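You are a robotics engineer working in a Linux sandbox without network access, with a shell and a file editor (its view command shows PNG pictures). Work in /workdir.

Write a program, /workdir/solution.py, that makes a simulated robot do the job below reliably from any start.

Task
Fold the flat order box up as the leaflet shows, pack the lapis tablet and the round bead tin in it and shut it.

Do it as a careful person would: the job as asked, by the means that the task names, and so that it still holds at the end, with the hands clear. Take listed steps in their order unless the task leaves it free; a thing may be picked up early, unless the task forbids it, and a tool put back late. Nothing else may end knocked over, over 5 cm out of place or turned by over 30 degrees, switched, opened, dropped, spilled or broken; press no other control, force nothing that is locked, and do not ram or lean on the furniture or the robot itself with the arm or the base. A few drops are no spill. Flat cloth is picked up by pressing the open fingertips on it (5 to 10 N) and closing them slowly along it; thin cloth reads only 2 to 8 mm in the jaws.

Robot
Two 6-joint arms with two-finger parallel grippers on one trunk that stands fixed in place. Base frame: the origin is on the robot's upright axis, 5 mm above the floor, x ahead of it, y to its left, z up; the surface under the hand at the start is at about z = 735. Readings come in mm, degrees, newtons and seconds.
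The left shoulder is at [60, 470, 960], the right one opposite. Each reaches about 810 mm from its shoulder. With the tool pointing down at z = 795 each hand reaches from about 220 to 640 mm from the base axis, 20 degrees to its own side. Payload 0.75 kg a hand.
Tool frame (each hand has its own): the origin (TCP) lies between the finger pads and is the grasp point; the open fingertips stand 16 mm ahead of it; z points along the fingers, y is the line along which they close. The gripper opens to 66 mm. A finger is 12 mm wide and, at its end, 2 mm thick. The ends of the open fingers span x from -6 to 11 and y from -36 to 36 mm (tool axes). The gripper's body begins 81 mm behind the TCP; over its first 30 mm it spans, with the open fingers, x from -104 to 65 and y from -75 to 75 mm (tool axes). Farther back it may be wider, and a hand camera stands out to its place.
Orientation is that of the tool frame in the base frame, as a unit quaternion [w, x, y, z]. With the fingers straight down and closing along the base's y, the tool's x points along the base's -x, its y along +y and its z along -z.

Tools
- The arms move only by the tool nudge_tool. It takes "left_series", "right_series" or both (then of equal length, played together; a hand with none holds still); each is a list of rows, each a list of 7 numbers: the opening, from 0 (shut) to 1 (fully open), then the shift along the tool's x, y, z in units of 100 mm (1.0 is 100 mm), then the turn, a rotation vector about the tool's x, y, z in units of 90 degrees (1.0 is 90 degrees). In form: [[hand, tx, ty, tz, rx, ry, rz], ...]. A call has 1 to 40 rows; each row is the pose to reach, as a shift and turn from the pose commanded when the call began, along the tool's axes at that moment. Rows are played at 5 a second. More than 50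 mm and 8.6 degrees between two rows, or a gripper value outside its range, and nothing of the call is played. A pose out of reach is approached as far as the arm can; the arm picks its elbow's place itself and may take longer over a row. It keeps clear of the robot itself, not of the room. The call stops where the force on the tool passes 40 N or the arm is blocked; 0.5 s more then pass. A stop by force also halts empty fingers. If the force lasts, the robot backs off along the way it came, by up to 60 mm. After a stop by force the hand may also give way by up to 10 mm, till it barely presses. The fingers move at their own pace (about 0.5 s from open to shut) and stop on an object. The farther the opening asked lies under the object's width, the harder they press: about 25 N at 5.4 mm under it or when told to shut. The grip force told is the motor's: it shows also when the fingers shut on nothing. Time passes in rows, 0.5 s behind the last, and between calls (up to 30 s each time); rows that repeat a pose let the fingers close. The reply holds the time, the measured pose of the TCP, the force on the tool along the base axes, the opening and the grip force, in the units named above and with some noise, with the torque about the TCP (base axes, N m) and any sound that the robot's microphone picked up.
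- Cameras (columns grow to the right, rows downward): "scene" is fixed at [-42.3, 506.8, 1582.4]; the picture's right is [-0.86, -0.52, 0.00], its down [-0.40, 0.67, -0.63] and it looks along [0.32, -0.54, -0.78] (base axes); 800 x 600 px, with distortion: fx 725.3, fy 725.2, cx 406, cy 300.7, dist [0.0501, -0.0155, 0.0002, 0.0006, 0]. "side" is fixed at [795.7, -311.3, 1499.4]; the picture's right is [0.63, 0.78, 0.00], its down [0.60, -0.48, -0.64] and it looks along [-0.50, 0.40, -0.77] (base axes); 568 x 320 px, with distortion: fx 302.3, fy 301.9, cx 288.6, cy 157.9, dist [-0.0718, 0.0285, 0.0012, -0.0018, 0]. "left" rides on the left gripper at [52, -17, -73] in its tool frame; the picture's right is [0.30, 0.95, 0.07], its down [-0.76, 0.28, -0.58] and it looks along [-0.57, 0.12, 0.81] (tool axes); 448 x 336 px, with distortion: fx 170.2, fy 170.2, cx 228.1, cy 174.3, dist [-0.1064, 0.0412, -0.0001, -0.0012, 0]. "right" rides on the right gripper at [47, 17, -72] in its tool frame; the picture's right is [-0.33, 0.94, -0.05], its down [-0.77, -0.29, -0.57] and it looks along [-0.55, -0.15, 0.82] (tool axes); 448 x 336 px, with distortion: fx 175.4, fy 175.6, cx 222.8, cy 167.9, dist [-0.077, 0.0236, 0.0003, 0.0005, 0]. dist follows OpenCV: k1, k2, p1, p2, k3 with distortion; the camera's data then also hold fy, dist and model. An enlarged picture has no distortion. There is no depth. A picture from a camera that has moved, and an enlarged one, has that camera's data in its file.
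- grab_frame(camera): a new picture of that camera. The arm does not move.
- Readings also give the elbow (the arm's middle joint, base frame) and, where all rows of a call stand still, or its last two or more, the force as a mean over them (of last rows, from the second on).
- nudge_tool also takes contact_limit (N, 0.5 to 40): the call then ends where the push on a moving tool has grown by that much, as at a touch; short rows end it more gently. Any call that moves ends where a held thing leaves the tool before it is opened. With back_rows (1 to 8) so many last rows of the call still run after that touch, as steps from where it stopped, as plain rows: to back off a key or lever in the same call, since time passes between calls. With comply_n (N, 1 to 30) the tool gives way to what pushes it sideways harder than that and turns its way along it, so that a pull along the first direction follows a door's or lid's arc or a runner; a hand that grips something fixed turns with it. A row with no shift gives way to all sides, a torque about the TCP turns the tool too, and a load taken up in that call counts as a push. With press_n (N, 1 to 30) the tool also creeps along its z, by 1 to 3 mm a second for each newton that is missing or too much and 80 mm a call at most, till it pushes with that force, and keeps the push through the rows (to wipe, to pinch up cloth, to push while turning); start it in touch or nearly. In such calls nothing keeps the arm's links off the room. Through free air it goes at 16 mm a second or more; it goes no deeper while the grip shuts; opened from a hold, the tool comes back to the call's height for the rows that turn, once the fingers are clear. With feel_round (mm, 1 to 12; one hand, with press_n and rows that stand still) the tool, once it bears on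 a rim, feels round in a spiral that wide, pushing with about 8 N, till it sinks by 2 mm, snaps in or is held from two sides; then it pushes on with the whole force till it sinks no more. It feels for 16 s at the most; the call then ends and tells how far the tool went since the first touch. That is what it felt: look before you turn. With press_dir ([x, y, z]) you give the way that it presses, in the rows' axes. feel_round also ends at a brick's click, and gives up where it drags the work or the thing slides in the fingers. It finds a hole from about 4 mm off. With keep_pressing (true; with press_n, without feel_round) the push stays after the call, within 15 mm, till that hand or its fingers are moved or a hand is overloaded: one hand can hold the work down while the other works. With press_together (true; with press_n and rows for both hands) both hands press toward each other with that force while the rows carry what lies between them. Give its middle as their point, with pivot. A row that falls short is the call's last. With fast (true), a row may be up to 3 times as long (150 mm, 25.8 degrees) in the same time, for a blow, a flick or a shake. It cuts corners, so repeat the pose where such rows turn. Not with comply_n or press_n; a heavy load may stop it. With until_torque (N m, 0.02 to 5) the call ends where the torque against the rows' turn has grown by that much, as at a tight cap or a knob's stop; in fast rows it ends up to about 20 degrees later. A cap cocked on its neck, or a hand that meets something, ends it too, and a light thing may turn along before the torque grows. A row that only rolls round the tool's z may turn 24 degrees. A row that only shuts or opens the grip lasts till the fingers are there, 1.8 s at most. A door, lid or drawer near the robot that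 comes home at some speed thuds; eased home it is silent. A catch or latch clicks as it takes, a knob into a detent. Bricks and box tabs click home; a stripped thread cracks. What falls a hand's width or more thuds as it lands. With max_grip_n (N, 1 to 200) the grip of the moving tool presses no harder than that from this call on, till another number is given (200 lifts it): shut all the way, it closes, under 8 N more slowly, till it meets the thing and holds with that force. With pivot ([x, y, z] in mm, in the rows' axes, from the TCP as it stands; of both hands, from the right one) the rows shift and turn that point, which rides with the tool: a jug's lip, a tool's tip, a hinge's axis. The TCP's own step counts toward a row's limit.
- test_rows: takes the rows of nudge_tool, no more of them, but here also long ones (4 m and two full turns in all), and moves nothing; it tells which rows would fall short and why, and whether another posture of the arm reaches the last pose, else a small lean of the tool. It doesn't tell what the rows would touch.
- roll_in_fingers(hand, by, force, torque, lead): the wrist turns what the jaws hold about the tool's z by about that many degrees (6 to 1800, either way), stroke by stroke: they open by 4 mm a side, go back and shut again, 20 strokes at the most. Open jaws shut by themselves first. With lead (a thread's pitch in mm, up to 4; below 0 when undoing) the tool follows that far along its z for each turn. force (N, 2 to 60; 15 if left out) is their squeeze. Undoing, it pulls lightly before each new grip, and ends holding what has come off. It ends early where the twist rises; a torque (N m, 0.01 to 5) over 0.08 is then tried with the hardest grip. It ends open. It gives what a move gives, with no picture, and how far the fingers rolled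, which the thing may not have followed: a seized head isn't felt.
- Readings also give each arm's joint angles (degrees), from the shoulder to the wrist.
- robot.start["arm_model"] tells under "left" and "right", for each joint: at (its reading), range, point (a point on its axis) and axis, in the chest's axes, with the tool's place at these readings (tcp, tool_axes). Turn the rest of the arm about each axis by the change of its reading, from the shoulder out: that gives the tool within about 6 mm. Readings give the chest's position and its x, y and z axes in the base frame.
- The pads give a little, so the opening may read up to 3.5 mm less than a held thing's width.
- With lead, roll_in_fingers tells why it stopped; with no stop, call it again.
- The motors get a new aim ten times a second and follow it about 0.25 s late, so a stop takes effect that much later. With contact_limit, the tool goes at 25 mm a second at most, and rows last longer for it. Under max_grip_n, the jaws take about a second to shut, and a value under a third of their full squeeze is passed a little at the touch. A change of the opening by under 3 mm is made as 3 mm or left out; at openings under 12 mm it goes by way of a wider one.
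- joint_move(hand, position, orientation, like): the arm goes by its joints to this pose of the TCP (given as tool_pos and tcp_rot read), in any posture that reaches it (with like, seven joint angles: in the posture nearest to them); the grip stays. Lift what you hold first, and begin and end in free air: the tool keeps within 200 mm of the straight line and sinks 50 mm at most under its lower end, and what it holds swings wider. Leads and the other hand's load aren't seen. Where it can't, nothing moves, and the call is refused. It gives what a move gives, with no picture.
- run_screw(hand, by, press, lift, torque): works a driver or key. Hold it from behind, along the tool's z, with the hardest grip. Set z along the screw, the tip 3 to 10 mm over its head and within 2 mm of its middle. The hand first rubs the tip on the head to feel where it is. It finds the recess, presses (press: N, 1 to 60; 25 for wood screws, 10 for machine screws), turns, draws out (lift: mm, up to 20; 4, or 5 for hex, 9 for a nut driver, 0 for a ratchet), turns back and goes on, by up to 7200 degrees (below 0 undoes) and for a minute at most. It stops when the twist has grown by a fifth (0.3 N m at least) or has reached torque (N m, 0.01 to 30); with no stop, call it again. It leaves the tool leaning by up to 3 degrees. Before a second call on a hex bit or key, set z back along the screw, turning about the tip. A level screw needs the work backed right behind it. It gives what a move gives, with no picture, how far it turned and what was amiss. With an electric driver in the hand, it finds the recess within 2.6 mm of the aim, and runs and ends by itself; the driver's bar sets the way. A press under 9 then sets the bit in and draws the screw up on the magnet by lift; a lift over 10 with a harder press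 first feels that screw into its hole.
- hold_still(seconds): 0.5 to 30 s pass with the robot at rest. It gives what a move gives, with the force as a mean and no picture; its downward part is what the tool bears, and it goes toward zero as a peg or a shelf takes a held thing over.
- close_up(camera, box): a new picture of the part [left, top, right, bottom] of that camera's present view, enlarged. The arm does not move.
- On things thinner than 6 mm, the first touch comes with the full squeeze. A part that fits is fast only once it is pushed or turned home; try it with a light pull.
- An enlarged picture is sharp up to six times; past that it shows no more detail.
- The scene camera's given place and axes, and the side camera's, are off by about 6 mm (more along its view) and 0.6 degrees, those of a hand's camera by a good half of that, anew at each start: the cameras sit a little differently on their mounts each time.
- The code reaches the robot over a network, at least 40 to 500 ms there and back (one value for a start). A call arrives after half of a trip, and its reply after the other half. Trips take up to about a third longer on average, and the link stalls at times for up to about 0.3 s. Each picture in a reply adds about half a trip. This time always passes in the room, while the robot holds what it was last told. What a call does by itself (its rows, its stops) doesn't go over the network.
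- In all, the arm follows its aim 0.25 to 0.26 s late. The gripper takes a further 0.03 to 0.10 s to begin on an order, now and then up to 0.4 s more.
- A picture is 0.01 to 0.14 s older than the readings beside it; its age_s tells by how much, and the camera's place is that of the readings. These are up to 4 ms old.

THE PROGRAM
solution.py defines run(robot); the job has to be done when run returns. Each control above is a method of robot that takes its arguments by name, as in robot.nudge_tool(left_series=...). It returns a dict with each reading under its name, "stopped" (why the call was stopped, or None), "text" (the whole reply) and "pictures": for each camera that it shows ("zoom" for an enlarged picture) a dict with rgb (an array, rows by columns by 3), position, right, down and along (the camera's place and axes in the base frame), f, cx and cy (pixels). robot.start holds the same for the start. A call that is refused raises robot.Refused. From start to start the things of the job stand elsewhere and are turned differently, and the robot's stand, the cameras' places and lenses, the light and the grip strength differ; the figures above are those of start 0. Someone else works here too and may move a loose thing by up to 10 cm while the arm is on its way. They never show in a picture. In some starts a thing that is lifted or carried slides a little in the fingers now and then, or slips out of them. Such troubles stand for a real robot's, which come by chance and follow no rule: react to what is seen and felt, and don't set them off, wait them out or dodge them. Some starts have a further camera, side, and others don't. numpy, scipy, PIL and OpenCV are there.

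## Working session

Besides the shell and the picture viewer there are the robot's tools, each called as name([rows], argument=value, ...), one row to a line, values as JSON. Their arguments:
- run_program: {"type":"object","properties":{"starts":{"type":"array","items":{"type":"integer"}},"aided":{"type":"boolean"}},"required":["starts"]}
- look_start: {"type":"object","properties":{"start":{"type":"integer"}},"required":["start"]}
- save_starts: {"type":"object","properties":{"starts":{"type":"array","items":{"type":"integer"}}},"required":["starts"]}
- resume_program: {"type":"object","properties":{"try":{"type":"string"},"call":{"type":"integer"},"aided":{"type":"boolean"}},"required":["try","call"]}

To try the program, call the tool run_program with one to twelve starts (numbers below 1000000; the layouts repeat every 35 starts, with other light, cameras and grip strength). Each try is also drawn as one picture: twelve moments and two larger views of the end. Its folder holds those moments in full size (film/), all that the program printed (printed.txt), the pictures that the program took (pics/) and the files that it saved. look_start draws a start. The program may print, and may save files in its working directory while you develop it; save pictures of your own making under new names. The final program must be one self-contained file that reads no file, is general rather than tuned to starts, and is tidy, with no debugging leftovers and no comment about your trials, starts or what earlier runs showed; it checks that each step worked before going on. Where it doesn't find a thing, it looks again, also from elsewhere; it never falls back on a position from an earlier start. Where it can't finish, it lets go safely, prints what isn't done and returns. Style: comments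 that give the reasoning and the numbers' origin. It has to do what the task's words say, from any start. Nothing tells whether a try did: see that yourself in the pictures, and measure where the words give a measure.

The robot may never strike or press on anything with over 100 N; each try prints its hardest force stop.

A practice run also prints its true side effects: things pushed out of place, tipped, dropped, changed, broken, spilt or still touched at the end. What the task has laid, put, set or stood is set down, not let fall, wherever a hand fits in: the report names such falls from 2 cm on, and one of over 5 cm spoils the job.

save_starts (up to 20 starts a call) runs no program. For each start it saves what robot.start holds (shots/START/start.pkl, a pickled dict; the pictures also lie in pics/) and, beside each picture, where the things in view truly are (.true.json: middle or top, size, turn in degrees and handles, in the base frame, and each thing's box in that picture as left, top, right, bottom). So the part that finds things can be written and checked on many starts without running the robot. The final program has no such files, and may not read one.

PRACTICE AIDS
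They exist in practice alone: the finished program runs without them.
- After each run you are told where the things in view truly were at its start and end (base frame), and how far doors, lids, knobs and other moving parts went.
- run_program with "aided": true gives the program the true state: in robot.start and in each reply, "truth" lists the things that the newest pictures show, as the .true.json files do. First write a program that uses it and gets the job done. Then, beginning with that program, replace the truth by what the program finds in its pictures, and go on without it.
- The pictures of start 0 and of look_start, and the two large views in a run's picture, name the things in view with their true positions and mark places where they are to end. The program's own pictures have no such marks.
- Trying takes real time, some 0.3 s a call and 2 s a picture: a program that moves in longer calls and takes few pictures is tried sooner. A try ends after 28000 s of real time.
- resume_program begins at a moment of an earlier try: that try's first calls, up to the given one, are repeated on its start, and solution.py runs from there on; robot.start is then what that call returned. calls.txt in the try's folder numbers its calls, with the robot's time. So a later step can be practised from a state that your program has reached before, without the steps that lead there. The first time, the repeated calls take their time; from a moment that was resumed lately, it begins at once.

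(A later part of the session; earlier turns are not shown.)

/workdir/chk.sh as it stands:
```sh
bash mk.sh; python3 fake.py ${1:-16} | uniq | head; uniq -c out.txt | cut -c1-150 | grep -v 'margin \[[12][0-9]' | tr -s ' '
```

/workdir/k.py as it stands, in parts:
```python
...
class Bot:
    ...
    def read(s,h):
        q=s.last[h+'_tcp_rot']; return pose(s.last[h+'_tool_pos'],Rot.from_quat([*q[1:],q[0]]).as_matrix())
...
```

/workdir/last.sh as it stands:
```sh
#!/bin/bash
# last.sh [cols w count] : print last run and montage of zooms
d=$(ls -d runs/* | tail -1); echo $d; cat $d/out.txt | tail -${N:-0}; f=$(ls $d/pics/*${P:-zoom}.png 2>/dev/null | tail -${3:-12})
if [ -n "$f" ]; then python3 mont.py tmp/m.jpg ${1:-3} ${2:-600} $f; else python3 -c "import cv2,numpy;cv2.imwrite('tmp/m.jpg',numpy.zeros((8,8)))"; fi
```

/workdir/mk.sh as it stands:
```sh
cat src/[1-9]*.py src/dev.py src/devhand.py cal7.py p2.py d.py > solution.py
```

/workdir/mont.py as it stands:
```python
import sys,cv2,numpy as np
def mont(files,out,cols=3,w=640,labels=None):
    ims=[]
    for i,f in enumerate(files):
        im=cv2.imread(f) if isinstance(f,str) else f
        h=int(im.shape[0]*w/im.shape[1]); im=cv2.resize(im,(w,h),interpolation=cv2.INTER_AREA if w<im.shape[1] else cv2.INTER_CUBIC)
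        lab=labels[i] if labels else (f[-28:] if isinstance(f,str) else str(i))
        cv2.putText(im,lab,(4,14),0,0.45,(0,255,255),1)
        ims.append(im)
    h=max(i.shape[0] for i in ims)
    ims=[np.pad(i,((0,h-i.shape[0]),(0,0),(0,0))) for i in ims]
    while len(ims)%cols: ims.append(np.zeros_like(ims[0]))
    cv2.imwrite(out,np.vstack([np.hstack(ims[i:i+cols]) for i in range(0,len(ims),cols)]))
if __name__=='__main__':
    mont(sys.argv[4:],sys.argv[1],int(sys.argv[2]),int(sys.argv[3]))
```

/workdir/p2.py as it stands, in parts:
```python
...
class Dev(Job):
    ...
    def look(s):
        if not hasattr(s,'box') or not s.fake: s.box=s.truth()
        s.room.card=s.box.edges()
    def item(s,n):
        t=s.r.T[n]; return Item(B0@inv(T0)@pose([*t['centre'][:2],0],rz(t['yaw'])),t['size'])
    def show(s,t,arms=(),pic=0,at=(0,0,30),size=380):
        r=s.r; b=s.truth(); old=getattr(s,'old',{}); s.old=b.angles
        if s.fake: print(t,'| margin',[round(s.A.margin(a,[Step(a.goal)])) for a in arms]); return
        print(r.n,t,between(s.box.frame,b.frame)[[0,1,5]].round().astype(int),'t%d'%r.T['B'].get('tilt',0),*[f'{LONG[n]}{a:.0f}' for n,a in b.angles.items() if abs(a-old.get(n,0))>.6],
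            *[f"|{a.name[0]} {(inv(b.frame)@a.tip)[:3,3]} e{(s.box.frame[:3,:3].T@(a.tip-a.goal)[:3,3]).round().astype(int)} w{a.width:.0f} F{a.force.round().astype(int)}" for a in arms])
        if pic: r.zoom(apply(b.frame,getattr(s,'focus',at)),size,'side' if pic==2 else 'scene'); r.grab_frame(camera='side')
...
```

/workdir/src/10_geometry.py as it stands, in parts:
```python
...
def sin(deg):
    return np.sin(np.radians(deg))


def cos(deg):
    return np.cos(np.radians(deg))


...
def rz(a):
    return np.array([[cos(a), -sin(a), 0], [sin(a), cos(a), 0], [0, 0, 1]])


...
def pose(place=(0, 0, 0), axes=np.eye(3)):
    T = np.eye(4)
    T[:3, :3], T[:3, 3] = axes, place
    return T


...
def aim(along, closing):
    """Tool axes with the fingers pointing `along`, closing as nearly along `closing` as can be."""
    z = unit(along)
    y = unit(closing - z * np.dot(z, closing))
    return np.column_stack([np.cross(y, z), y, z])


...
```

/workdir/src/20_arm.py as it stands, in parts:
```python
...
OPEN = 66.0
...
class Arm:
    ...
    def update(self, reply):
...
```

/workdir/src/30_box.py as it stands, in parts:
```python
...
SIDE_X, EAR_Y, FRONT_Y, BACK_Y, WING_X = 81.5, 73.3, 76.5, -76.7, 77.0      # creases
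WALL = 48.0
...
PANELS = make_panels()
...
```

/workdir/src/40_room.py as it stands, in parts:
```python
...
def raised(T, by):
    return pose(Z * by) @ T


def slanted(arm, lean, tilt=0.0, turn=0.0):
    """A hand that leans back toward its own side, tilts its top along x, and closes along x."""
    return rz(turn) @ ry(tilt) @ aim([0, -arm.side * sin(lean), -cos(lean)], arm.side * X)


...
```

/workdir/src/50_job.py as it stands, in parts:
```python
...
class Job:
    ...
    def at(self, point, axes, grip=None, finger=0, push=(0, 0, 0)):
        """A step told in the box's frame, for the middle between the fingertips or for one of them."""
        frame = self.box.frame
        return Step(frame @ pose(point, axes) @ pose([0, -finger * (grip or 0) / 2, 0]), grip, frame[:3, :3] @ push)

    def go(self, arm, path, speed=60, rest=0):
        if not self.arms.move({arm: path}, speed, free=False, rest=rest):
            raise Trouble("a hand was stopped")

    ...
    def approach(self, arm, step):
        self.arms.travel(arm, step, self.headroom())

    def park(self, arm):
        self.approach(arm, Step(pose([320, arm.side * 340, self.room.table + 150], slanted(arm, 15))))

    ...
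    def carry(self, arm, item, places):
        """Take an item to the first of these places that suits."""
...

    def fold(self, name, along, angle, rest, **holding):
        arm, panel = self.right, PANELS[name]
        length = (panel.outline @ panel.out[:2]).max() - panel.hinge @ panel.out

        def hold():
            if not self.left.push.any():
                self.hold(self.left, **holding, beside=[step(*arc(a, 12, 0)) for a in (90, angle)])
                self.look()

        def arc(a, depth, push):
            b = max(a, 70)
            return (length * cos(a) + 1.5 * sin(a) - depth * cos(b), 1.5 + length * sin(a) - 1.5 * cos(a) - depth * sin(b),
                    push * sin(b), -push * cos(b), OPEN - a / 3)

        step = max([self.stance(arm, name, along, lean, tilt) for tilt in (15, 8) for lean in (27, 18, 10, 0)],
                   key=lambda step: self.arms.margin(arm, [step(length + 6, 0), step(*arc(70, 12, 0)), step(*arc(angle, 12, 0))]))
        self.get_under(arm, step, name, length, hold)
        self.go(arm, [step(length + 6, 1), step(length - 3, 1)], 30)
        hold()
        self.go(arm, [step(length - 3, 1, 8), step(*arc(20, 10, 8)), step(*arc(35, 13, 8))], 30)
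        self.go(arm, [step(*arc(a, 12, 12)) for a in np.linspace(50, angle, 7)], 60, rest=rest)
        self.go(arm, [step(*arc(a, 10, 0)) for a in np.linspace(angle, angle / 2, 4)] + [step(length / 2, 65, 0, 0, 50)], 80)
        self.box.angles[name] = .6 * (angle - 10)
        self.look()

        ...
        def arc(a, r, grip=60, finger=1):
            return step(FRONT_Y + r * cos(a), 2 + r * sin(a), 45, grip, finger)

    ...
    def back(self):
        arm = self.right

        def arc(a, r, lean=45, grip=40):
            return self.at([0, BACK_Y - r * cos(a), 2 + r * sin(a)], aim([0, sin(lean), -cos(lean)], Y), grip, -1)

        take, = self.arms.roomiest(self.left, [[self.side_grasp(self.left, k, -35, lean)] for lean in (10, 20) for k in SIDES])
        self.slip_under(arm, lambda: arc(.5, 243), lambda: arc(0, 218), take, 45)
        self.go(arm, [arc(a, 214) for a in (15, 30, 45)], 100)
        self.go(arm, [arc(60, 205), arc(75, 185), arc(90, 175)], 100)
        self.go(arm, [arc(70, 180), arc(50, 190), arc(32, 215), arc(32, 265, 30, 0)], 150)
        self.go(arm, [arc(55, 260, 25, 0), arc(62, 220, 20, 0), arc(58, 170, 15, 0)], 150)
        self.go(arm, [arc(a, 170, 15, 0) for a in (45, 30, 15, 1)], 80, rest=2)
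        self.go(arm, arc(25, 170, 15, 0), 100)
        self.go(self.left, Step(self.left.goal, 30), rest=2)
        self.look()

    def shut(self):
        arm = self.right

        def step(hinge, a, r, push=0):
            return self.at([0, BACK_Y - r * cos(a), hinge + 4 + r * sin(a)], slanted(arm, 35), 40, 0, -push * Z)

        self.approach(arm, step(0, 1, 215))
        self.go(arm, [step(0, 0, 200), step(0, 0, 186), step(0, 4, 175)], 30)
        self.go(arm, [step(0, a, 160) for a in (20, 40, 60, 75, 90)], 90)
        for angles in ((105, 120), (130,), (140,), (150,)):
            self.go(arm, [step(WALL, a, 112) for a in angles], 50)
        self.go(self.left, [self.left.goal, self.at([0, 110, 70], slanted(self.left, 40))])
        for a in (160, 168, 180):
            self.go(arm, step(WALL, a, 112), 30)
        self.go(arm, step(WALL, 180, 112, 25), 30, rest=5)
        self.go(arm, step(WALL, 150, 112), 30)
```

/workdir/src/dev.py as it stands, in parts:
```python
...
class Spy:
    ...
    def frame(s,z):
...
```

```bash
cd /workdir && N=50 bash last.sh 2 600 2 2>/dev/null | cut -c1-130
```

```text
runs/052_start16
4 steps [0 0 0] t0 Rs89 Ls92 Rf90 Rb87 Lb81 F89 T87 I92 |l [44.2 73.9 21. ] e[0 0 0] w40 F[4 -4 -1]
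15 shift [1 0 0] t0 |l [-82.1 -0.1 26. ] e[1 -1 1] w2 F[5 -5 -1]
16 shift [-6 96 -3] t0 |l [-82.4 -0.1 25.8] e[1 -4 0] w2 F[5 -4 1]
17 shift [-7 97 -3] t0 |l [-81.7 0.3 25.8] e[1 -3 0] w30 F[3 -5 -3]
25 slip_under [1 1 0] t0 |l [-82.1 -35.6 26. ] e[0 0 1] w2 F[-2 2 3]
31 slip_under [2 0 0] t0 Bk-3 Lid-1 |l [-81.7 -35.6 71.3] e[3 -1 1] w2 F[0 1 -5]
32 slip_under [1 0 0] t1 Lid-2 |r [-1.6 -280.3 16.7] e[1 0 1] w40 F[-5 -3 2]
33 slip_under [0 1 0] t0 Bk2 Lid2 |l [-82.2 -35.4 26.1] e[0 1 1] w2 F[0 1 15]
34 back [0 0 0] t0 Lb84 Bk34 Lid14 Fl2 |r [-1. -214.6 166.8] e[-1 -1 -1] w41 F[0 0 -5]
35 back [-6 28 14] t0 Rs92 Rb88 Lb86 Bk51 Lid28 Fl2 |r [4.6 -122.1 194. ] e[29 -27 3] w43 F[-7 -31 5]
 # 36 nudge_tool stopped in row 10 (right hand): the held thing left the tool; the commanded pose is now the measured one stopped 
37 back [-2 -3 0] t0 Rs89 Ls89 Rb87 Lb83 Bk20 Lid6 Fl1 |r [1.2 -298.6 144.3] e[1 0 2] w0 F[-1 1 -2]
38 back [-2 -3 0] t0 |r [-0.6 -162.6 144.5] e[-2 1 -2] w0 F[-7 -8 0]
39 back [-2 -3 0] t0 Bk0 Lid-0 |r [-0.5 -243. 2.9] e[-2 1 -2] w0 F[0 1 4]
40 back [-2 -3 0] t0 Bk6 Lid5 |r [0.5 -227.6 70.9] e[-1 0 -3] w0 F[-1 -2 -4]
41 back [-3 -3 0] t0 |l [-85.9 -28.5 13. ] e[-6 5 -13] w30 F[-1 1 -4]
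51 fold [0 -1 0] t4 |r [83.9 -203.1 11.6] e[2 1 4] w66 F[9 5 -3]
58 hold [0 -2 -1] t9 Lid3 |l [-29.2 -182.9 5.1] e[-1 0 1] w0 F[4 -8 21]
59 fold [0 0 0] t9 |r [72.5 -198.9 21.3] e[-7 6 4] w54 F[8 6 -4]
60 fold [0 0 0] t9 |r [33.8 -205.4 5.9] e[-11 0 -10] w13 F[1 0 6]
61 fold [0 0 0] t9 |r [71.9 -204.4 73.2] e[0 1 3] w50 F[-2 -1 -3]
61 [0 0 0] t9
71 fold [0 -1 0] t4 Bk7 Lid5 |r [-82.2 -204.1 10.5] e[1 -1 0] w66 F[-4 -6 0]
78 hold [-2 -1 0] t10 Lf90 Lid3 Rw11 Lw1 |l [29.7 -183.5 5.6] e[-1 1 2] w0 F[8 -9 29]
79 fold [0 0 0] t10 Rw26 |r [-83.5 -204.1 17. ] e[-4 1 -2] w56 F[-10 -3 -5]
80 fold [0 0 0] t10 Rw167 |r [-41.8 -206.7 11.9] e[4 -2 -3] w12 F[-2 -3 5]
81 fold [0 0 0] t10 Rw97 |r [-72.9 -203.4 74.1] e[0 2 2] w50 F[0 -2 -3]
91 fold [0 -2 0] t7 Lid5 |r [-1.6 -270.8 9.6] e[-1 -1 -1] w66 F[-6 -5 2]
95 hold [0 -2 0] t11 Lid3 Fl9 |l [0.6 -146. 3.5] e[0 2 -1] w0 F[8 -10 21]
96 fold [0 0 0] t11 Fl22 |r [-0.8 -273.2 17.1] e[0 -3 -1] w55 F[-2 -9 -5]
97 fold [0 1 0] t11 Fl154 |r [-4.6 -235.2 15.5] e[-4 3 -4] w16 F[-5 -4 5]
98 fold [0 1 0] t11 Fl90 |r [0.3 -264.6 72.8] e[1 0 0] w50 F[0 -1 -4]
107 [0 3 0] t0 Bk8 Lid6
```

```bash
cd /workdir
python3 - <<'E'
s=open('src/50_job.py').read()
s=s.replace("def fold(self, name, along, angle, rest, **holding)","def fold(self, name, along, angle, rest, under=2, **holding)")
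s=s.replace('''step(length - 3, 1)], 30)''','''step(length - under, 1)], 30)''')
s=s.replace("step(length - 3, 1, 8), step(*arc(20, 10, 8))","step(length - under, 1, 8), step(*arc(20, 10, 8))")
s=s.replace("def arc(a, r, lean=45, grip=40)","def arc(a, r, lean=45, grip=OPEN)")
s=s.replace("[arc(60, 205), arc(75, 185), arc(90, 175)]","[arc(60, 208), arc(75, 200), arc(90, 195)]")
s=s.replace("[arc(70, 180), arc(50, 190), arc(32, 215), arc(32, 265, 30, 0)]","[arc(70, 200), arc(50, 208), arc(32, 220), arc(30, 290, 40), arc(45, 280, 30, 0)]")
s=s.replace("take, 45)","take, 38)")
a=s.index('    def shut(self')
s=s[:a]+'''    def shut(self):
        arm = self.right

        def step(hinge, a, r, grip, push=0):
            return self.at([0, BACK_Y - r * cos(a), hinge + 2 + r * sin(a)], aim([0, 1, -1], Y), grip, -1, -push * Z)

        stop = self.at([0, 73, 54], slanted(self.left, 35), 0)
        self.approach(self.left, stop._replace(pose=raised(stop.pose, 9)))
        self.go(self.left, [stop, stop._replace(push=-25 * Z)], 40)
        self.approach(arm, step(0, 2, 215, OPEN))
        self.go(arm, step(0, 2, 178, OPEN), 40)
        self.go(arm, [step(0, a, 175 - a / 6, OPEN) for a in (20, 40, 60, 75, 90)], 90)
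        for a in (110, 125, 135, 145, 152):
            self.go(arm, step(WALL, a, 108, np.interp(a, (135, 150), (OPEN, 0))), 50)
        self.go(self.left, [self.left.goal, self.at([0, 110, 70], slanted(self.left, 40))])
        for a in (160, 168, 180):
            self.go(arm, step(WALL, a, 108, 0), 30)
        self.go(arm, step(WALL, 180, 108, 0, 30), 30, rest=25)
        self.go(arm, step(WALL, 140, 108, 0), 30)
'''
open('src/50_job.py','w').write(s)
E
cat > d.py <<'E'
def steps(j,L,R):
    z=j.room.table
    if j.fake: j.box.frame=pose([412,108,z],rz(-2)); j.box.angles.update({n:90 for n in PANELS if n.split()[-1] in('side','ear','top') or n in('front wall','inner wall')}); j.park(R)
    j.back()
    if j.fake: j.box.angles['back wall']=10
    j.park(L); j.fold('far wing',-205,155,25,8,y=-185,x=-30)
    j.park(L); j.look(); j.fold('near wing',-205,155,25,8,y=-185,x=30)
    j.park(L); j.look(); j.fold('flap',0,165,35,8,y=-150,x=0); j.park(R); j.park(L); j.show('',pic=1,at=(0,-130,30),size=500); j.look()
    j.carry(L,j.item('lapis tablet'),[j.box.frame@pose([-28,-5,3],rz(a)) for a in(90,-90)])
    j.carry(L,j.item('round bead tin'),[j.box.frame@pose([36,-5,3],rz(a)) for a in(0,180)]); j.park(L); j.show('',pic=1); j.look()
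    j.film=('shut',); j.focus=(0,0,70); j.shut(); j.park(L); j.park(R); j.show('',pic=1)
E
bash chk.sh
```

```text
 1 hold | margin [2]
 1 hands 13 [array([-90., -28., -112.]), array([-37., -77., -99.])]
 1 fold | margin [5]
 1 | margin []
 1 | margin []
 1 shut | margin [4]
 2 shut | margin [5]
 1 | margin []
```

resume_program(try="052_start16", call=312, aided=true)

```text
start 16: the program ran to its end; ended at 768 s after 202 calls; force stops 0; side effects: none; picture: runs/053_start16/film.png
truly, at the start (base frame, mm): flat order box middle [427.0, -49.0, 750.0], turned 161.0 degrees; lapis tablet middle [497.0, 169.0, 757.0], turned -121.0 degrees; flat order box inside top [426.0, -51.0, 752.0], turned 161.0 degrees; round bead tin middle [468.0, 249.0, 758.0], turned -21.0 degrees; flat order box right front ear middle [361.0, 82.0, 750.0], turned to -0.0 degrees (shut 90.0, open 0.0); flat order box inner wall middle [478.0, 97.0, 750.0], turned to -0.0 degrees (shut 90.0, open 0.0); flat order box wall top middle [469.0, 72.0, 750.0], turned to -0.0 degrees (shut 90.0, open 0.0); flat order box front wall middle [460.0, 46.0, 750.0], turned to -0.0 degrees (shut 90.0, open 0.0); flat order box right back ear middle [294.0, -109.0, 750.0], turned to 0.0 degrees (shut 90.0, open 0.0); flat order box right side middle [327.0, -14.0, 750.0], turned to -0.0 degrees (shut 90.0, open 0.0); flat order box back wall middle [393.0, -144.0, 750.0], turned to -0.0 degrees (shut 90.0, open 0.0); flat order box right lid wing middle [270.0, -206.0, 750.0], turned to 0.0 degrees (shut 90.0, open 0.0); flat order box lid middle [361.0, -234.0, 750.0], turned to -0.0 degrees (shut 90.0, open 0.0); flat order box left front ear middle [560.0, 12.0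, 750.0], turned to -0.0 degrees (shut 90.0, open 0.0); flat order box left back ear middle [493.0, -179.0, 750.0], turned to 0.0 degrees (shut 90.0, open 0.0); flat order box left side middle [526.0, -84.0, 750.0], turned to -0.0 degrees (shut 90.0, open 0.0)
truly, at the end (base frame, mm): flat order box middle [412.0, 125.0, 750.0], turned -179.0 degrees; lapis tablet middle [384.0, 120.0, 760.0], turned 91.0 degrees; flat order box inside top [412.0, 123.0, 752.0], turned -179.0 degrees; round bead tin middle [448.0, 120.0, 761.0], turned 1.0 degrees; flat order box right front ear middle [359.0, 198.0, 775.0], turned to 89.6 degrees (shut 90.0, open 0.0); flat order box wall top middle [411.0, 199.0, 798.0], turned to 86.9 degrees (shut 90.0, open 0.0); flat order box front wall middle [411.0, 202.0, 774.0], turned to 89.4 degrees (shut 90.0, open 0.0); flat order box inner wall middle [411.0, 195.0, 775.0], turned to 92.3 degrees (shut 90.0, open 0.0); flat order box left front ear middle [464.0, 199.0, 775.0], turned to 89.6 degrees (shut 90.0, open 0.0); flat order box right side middle [330.0, 124.0, 774.0], turned to 89.1 degrees (shut 90.0, open 0.0); flat order box lid flap middle [412.0, 75.0, 917.0], turned to 99.9 degrees (shut 90.0, open 0.0); flat order box right lid wing middle [337.0, 56.0, 855.0], turned to 94.5 degrees (shut 90.0, open 0.0); flat order box left side middle [494.0, 126.0, 774.0], turned to 89.0 degrees (shut 90.0, open 0.0); flat order box lid middle [413.0, 38.0, 857.0], turned to 53.8 degrees (shut 90.0, open 0.0); flat order box right back ear middle [358.0, 50.0, 775.0], turned to 87.4 degrees (shut 90.0, open 0.0); flat order box back wall middle [413.0, 34.0, 769.0], turned to 51.8 degrees (shut 90.0, open 0.0)
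truly, parts that move: flat order box right front ear turns from 90 (shut) to 0 (open) degrees: -0 at the start, -0 to 89.8 on the way, 89.6 at the end; flat order box inner wall turns from 90 (shut) to 0 (open) degrees: -0 at the start, -0 to 92.4 on the way, 92.3 at the end; flat order box wall top turns from 90 (shut) to 0 (open) degrees: -0 at the start, -0 to 88.2 on the way, 86.9 at the end; flat order box front wall turns from 90 (shut) to 0 (open) degrees: -0 at the start, -0 to 90.2 on the way, 89.4 at the end; flat order box right back ear turns from 90 (shut) to 0 (open) degrees: 0 at the start, 0 to 90.1 on the way, 87.4 at the end; flat order box right side turns from 90 (shut) to 0 (open) degrees: -0 at the start, -0 to 90.6 on the way, 89.1 at the end; flat order box back wall turns from 90 (shut) to 0 (open) degrees: -0 at the start, -1.1 to 90.6 on the way, 51.8 at the end; flat order box right lid wing turns from 90 (shut) to 0 (open) degrees: 0 at the start, 0 to 162.9 on the way, 94.5 at the end
```

```bash
cd /workdir && N=70 bash last.sh 5 380 15 2>/dev/null | cut -c1-110 | grep -v slip_under
```

```text
runs/053_start16
21 back [0 0 0] t0 Lb84 Bk34 Lid14 Fl2 |r [-1.4 -205.5 175.2] e[-2 -1 -1] w66 F[0 -1 -4]
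22 back [0 11 5] t0 Rs91 Ls89 Lb85 Bk21 Lid-0 |r [-7.4 -66.8 221.4] e[-1 -3 1] w66 F[-7 -7 -2]
23 back [1 10 5] t0 Lb83 Bk15 Lid-1 Fl37 |r [-24.1 -283.2 199.3] e[0 1 -1] w0 F[-6 -4 -1]
24 back [1 10 4] t0 |r [-16.5 -176.2 146.8] e[-2 0 1] w0 F[-6 -6 0]
25 back [1 9 4] t0 Bk3 Lid-2 |r [-17.4 -254.5 7.1] e[1 0 2] w0 F[2 2 4]
26 back [1 8 4] t0 Bk9 Lid-1 |r [-17.5 -238.8 74.2] e[-1 0 0] w0 F[-1 -1 -4]
27 back [0 8 4] t0 |l [-86.3 -32.8 15.7] e[-3 5 -10] w30 F[0 0 -4]
40 fold [-1 0 -1] t5 |r [84. -202.7 9.7] e[2 0 2] w66 F[11 6 -3]
47 hold [-1 -1 -2] t10 Lid0 |l [-25.1 -184.6 5. ] e[-1 0 1] w0 F[1 -3 24]
48 fold [0 0 0] t10 |r [72. -198.4 17.6] e[-7 7 1] w54 F[9 6 -4]
49 fold [0 0 0] t10 |r [34. -204.4 6.1] e[-11 1 -12] w14 F[-1 -2 6]
50 fold [0 0 0] t10 |r [71.1 -204. 71.5] e[-1 1 1] w50 F[-1 -2 -4]
61 fold [0 -1 1] t6 Bk11 |r [-80.8 -204.4 8.1] e[-1 -1 -2] w66 F[-4 -5 2]
67 hold [1 -2 1] t11 Rw6 Lw1 |l [28. -184.9 5.7] e[1 -2 2] w0 F[12 -14 27]
68 fold [0 0 0] t11 Rw22 |r [-85.4 -203.1 15.6] e[-5 2 -3] w56 F[-9 -1 -6]
69 fold [1 1 0] t11 Rw163 |r [-44.2 -209. 13. ] e[2 -4 -4] w14 F[-4 -2 6]
70 fold [1 1 0] t11 Rw95 |r [-74.9 -204.3 73.5] e[-1 1 1] w50 F[1 0 -4]
81 fold [0 -3 0] t9 Bk12 |r [0.6 -265. 4.5] e[0 -1 -1] w66 F[-6 -5 2]
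88 hold [0 -3 0] t11 |l [0.8 -147.2 5.9] e[1 0 2] w0 F[2 -3 24]
89 fold [0 0 0] t11 Fl47 |r [-0.7 -261.8 17.6] e[-1 8 3] w54 F[-1 -1 -4]
91 fold [0 0 0] t11 Fl171 |r [-3.4 -230.3 7.9] e[-3 6 -3] w11 F[-1 1 4]
92 fold [0 0 0] t11 Fl102 |r [0.6 -261.5 68.8] e[1 1 0] w50 F[5 4 -3]
98 [0 3 0] t0 Bk13
107 carry [0 0 0] t0 Lf90 |l [132.5 192.7 1.8] e[-1 1 -1] w51 F[3 0 4]
115 carry [0 0 0] t0 |l [-28.7 -5.5 6.7] e[0 -1 1] w51 F[0 1 9]
116 carry [0 0 0] t0 Rs89 |l [-27.2 -5.5 5.9] e[0 -1 0] w66 F[-2 3 1]
124 carry [-1 0 0] t0 |l [-18.8 226.7 2.2] e[0 -1 -1] w56 F[-1 0 4]
130 carry [-1 0 0] t0 |l [36.9 -5. 5.7] e[0 0 0] w56 F[-4 2 5]
131 carry [-1 0 0] t0 |l [35.9 -4.5 2.9] e[-1 0 -3] w66 F[-4 3 2]
138 [-1 0 0] t0
143 shut [0 0 0] t0 |l [-0.7 74.4 52.3] e[-1 1 -2] w0 F[-3 1 13]
150 shut [0 0 0] t0 Bk8 Lid-1 Fl100 |r [1.1 -231.2 32.3] e[1 0 1] w66 F[-6 -4 3]
153 shut [0 0 0] t0 Bk81 Lid11 |r [2.4 -56.5 184.4] e[2 -3 -1] w66 F[-7 -9 -1]
156 shut [0 0 0] t0 Rb90 Bk90 Lid18 |r [3.6 -18.9 175.6] e[3 -2 1] w66 F[-8 -10 -1]
159 shut [0 0 0] t0 Lid33 |r [3.3 5.7 163.8] e[3 -3 2] w66 F[-9 -12 0]
162 shut [0 0 0] t0 Lb90 Lid43 |r [2.2 19.9 151.7] e[2 -3 2] w66 F[-7 -12 1]
165 shut [0 0 0] t0 Lid53 |r [0.3 19.3 124.2] e[0 0 4] w22 F[2 3 4]
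168 shut [0 0 0] t0 Lid60 |r [1.6 17.9 104.1] e[2 -1 3] w0 F[3 4 4]
171 shut [0 0 0] t0 Lid61 |l [-0.3 109.5 70.3] e[0 0 0] w0 F[6 -2 -4]
174 shut [0 0 0] t0 Lid69 |r [2.5 23.1 89.9] e[2 -2 3] w0 F[-8 -11 2]
177 shut [0 0 0] t0 Lid77 |r [2.5 28.1 75.7] e[2 -1 3] w0 F[-6 -10 2]
180 shut [0 0 0] t0 Lid87 Lw-11 |r [2.7 31.3 57.7] e[3 0 8] w0 F[-8 -12 6]
183 shut [2 6 0] t0 Lid89 Lw-16 |r [0. 22.9 52. ] e[2 -2 2] w0 F[-1 -6 23]
186 shut [1 6 0] t0 Lb89 Bk80 Lid60 Lw-6 |r [-1.1 -1. 119.1] e[0 -1 0] w0 F[9 10 -2]
200 [1 6 0] t0 Rb87 Lb86 Bk52 Lid54
```

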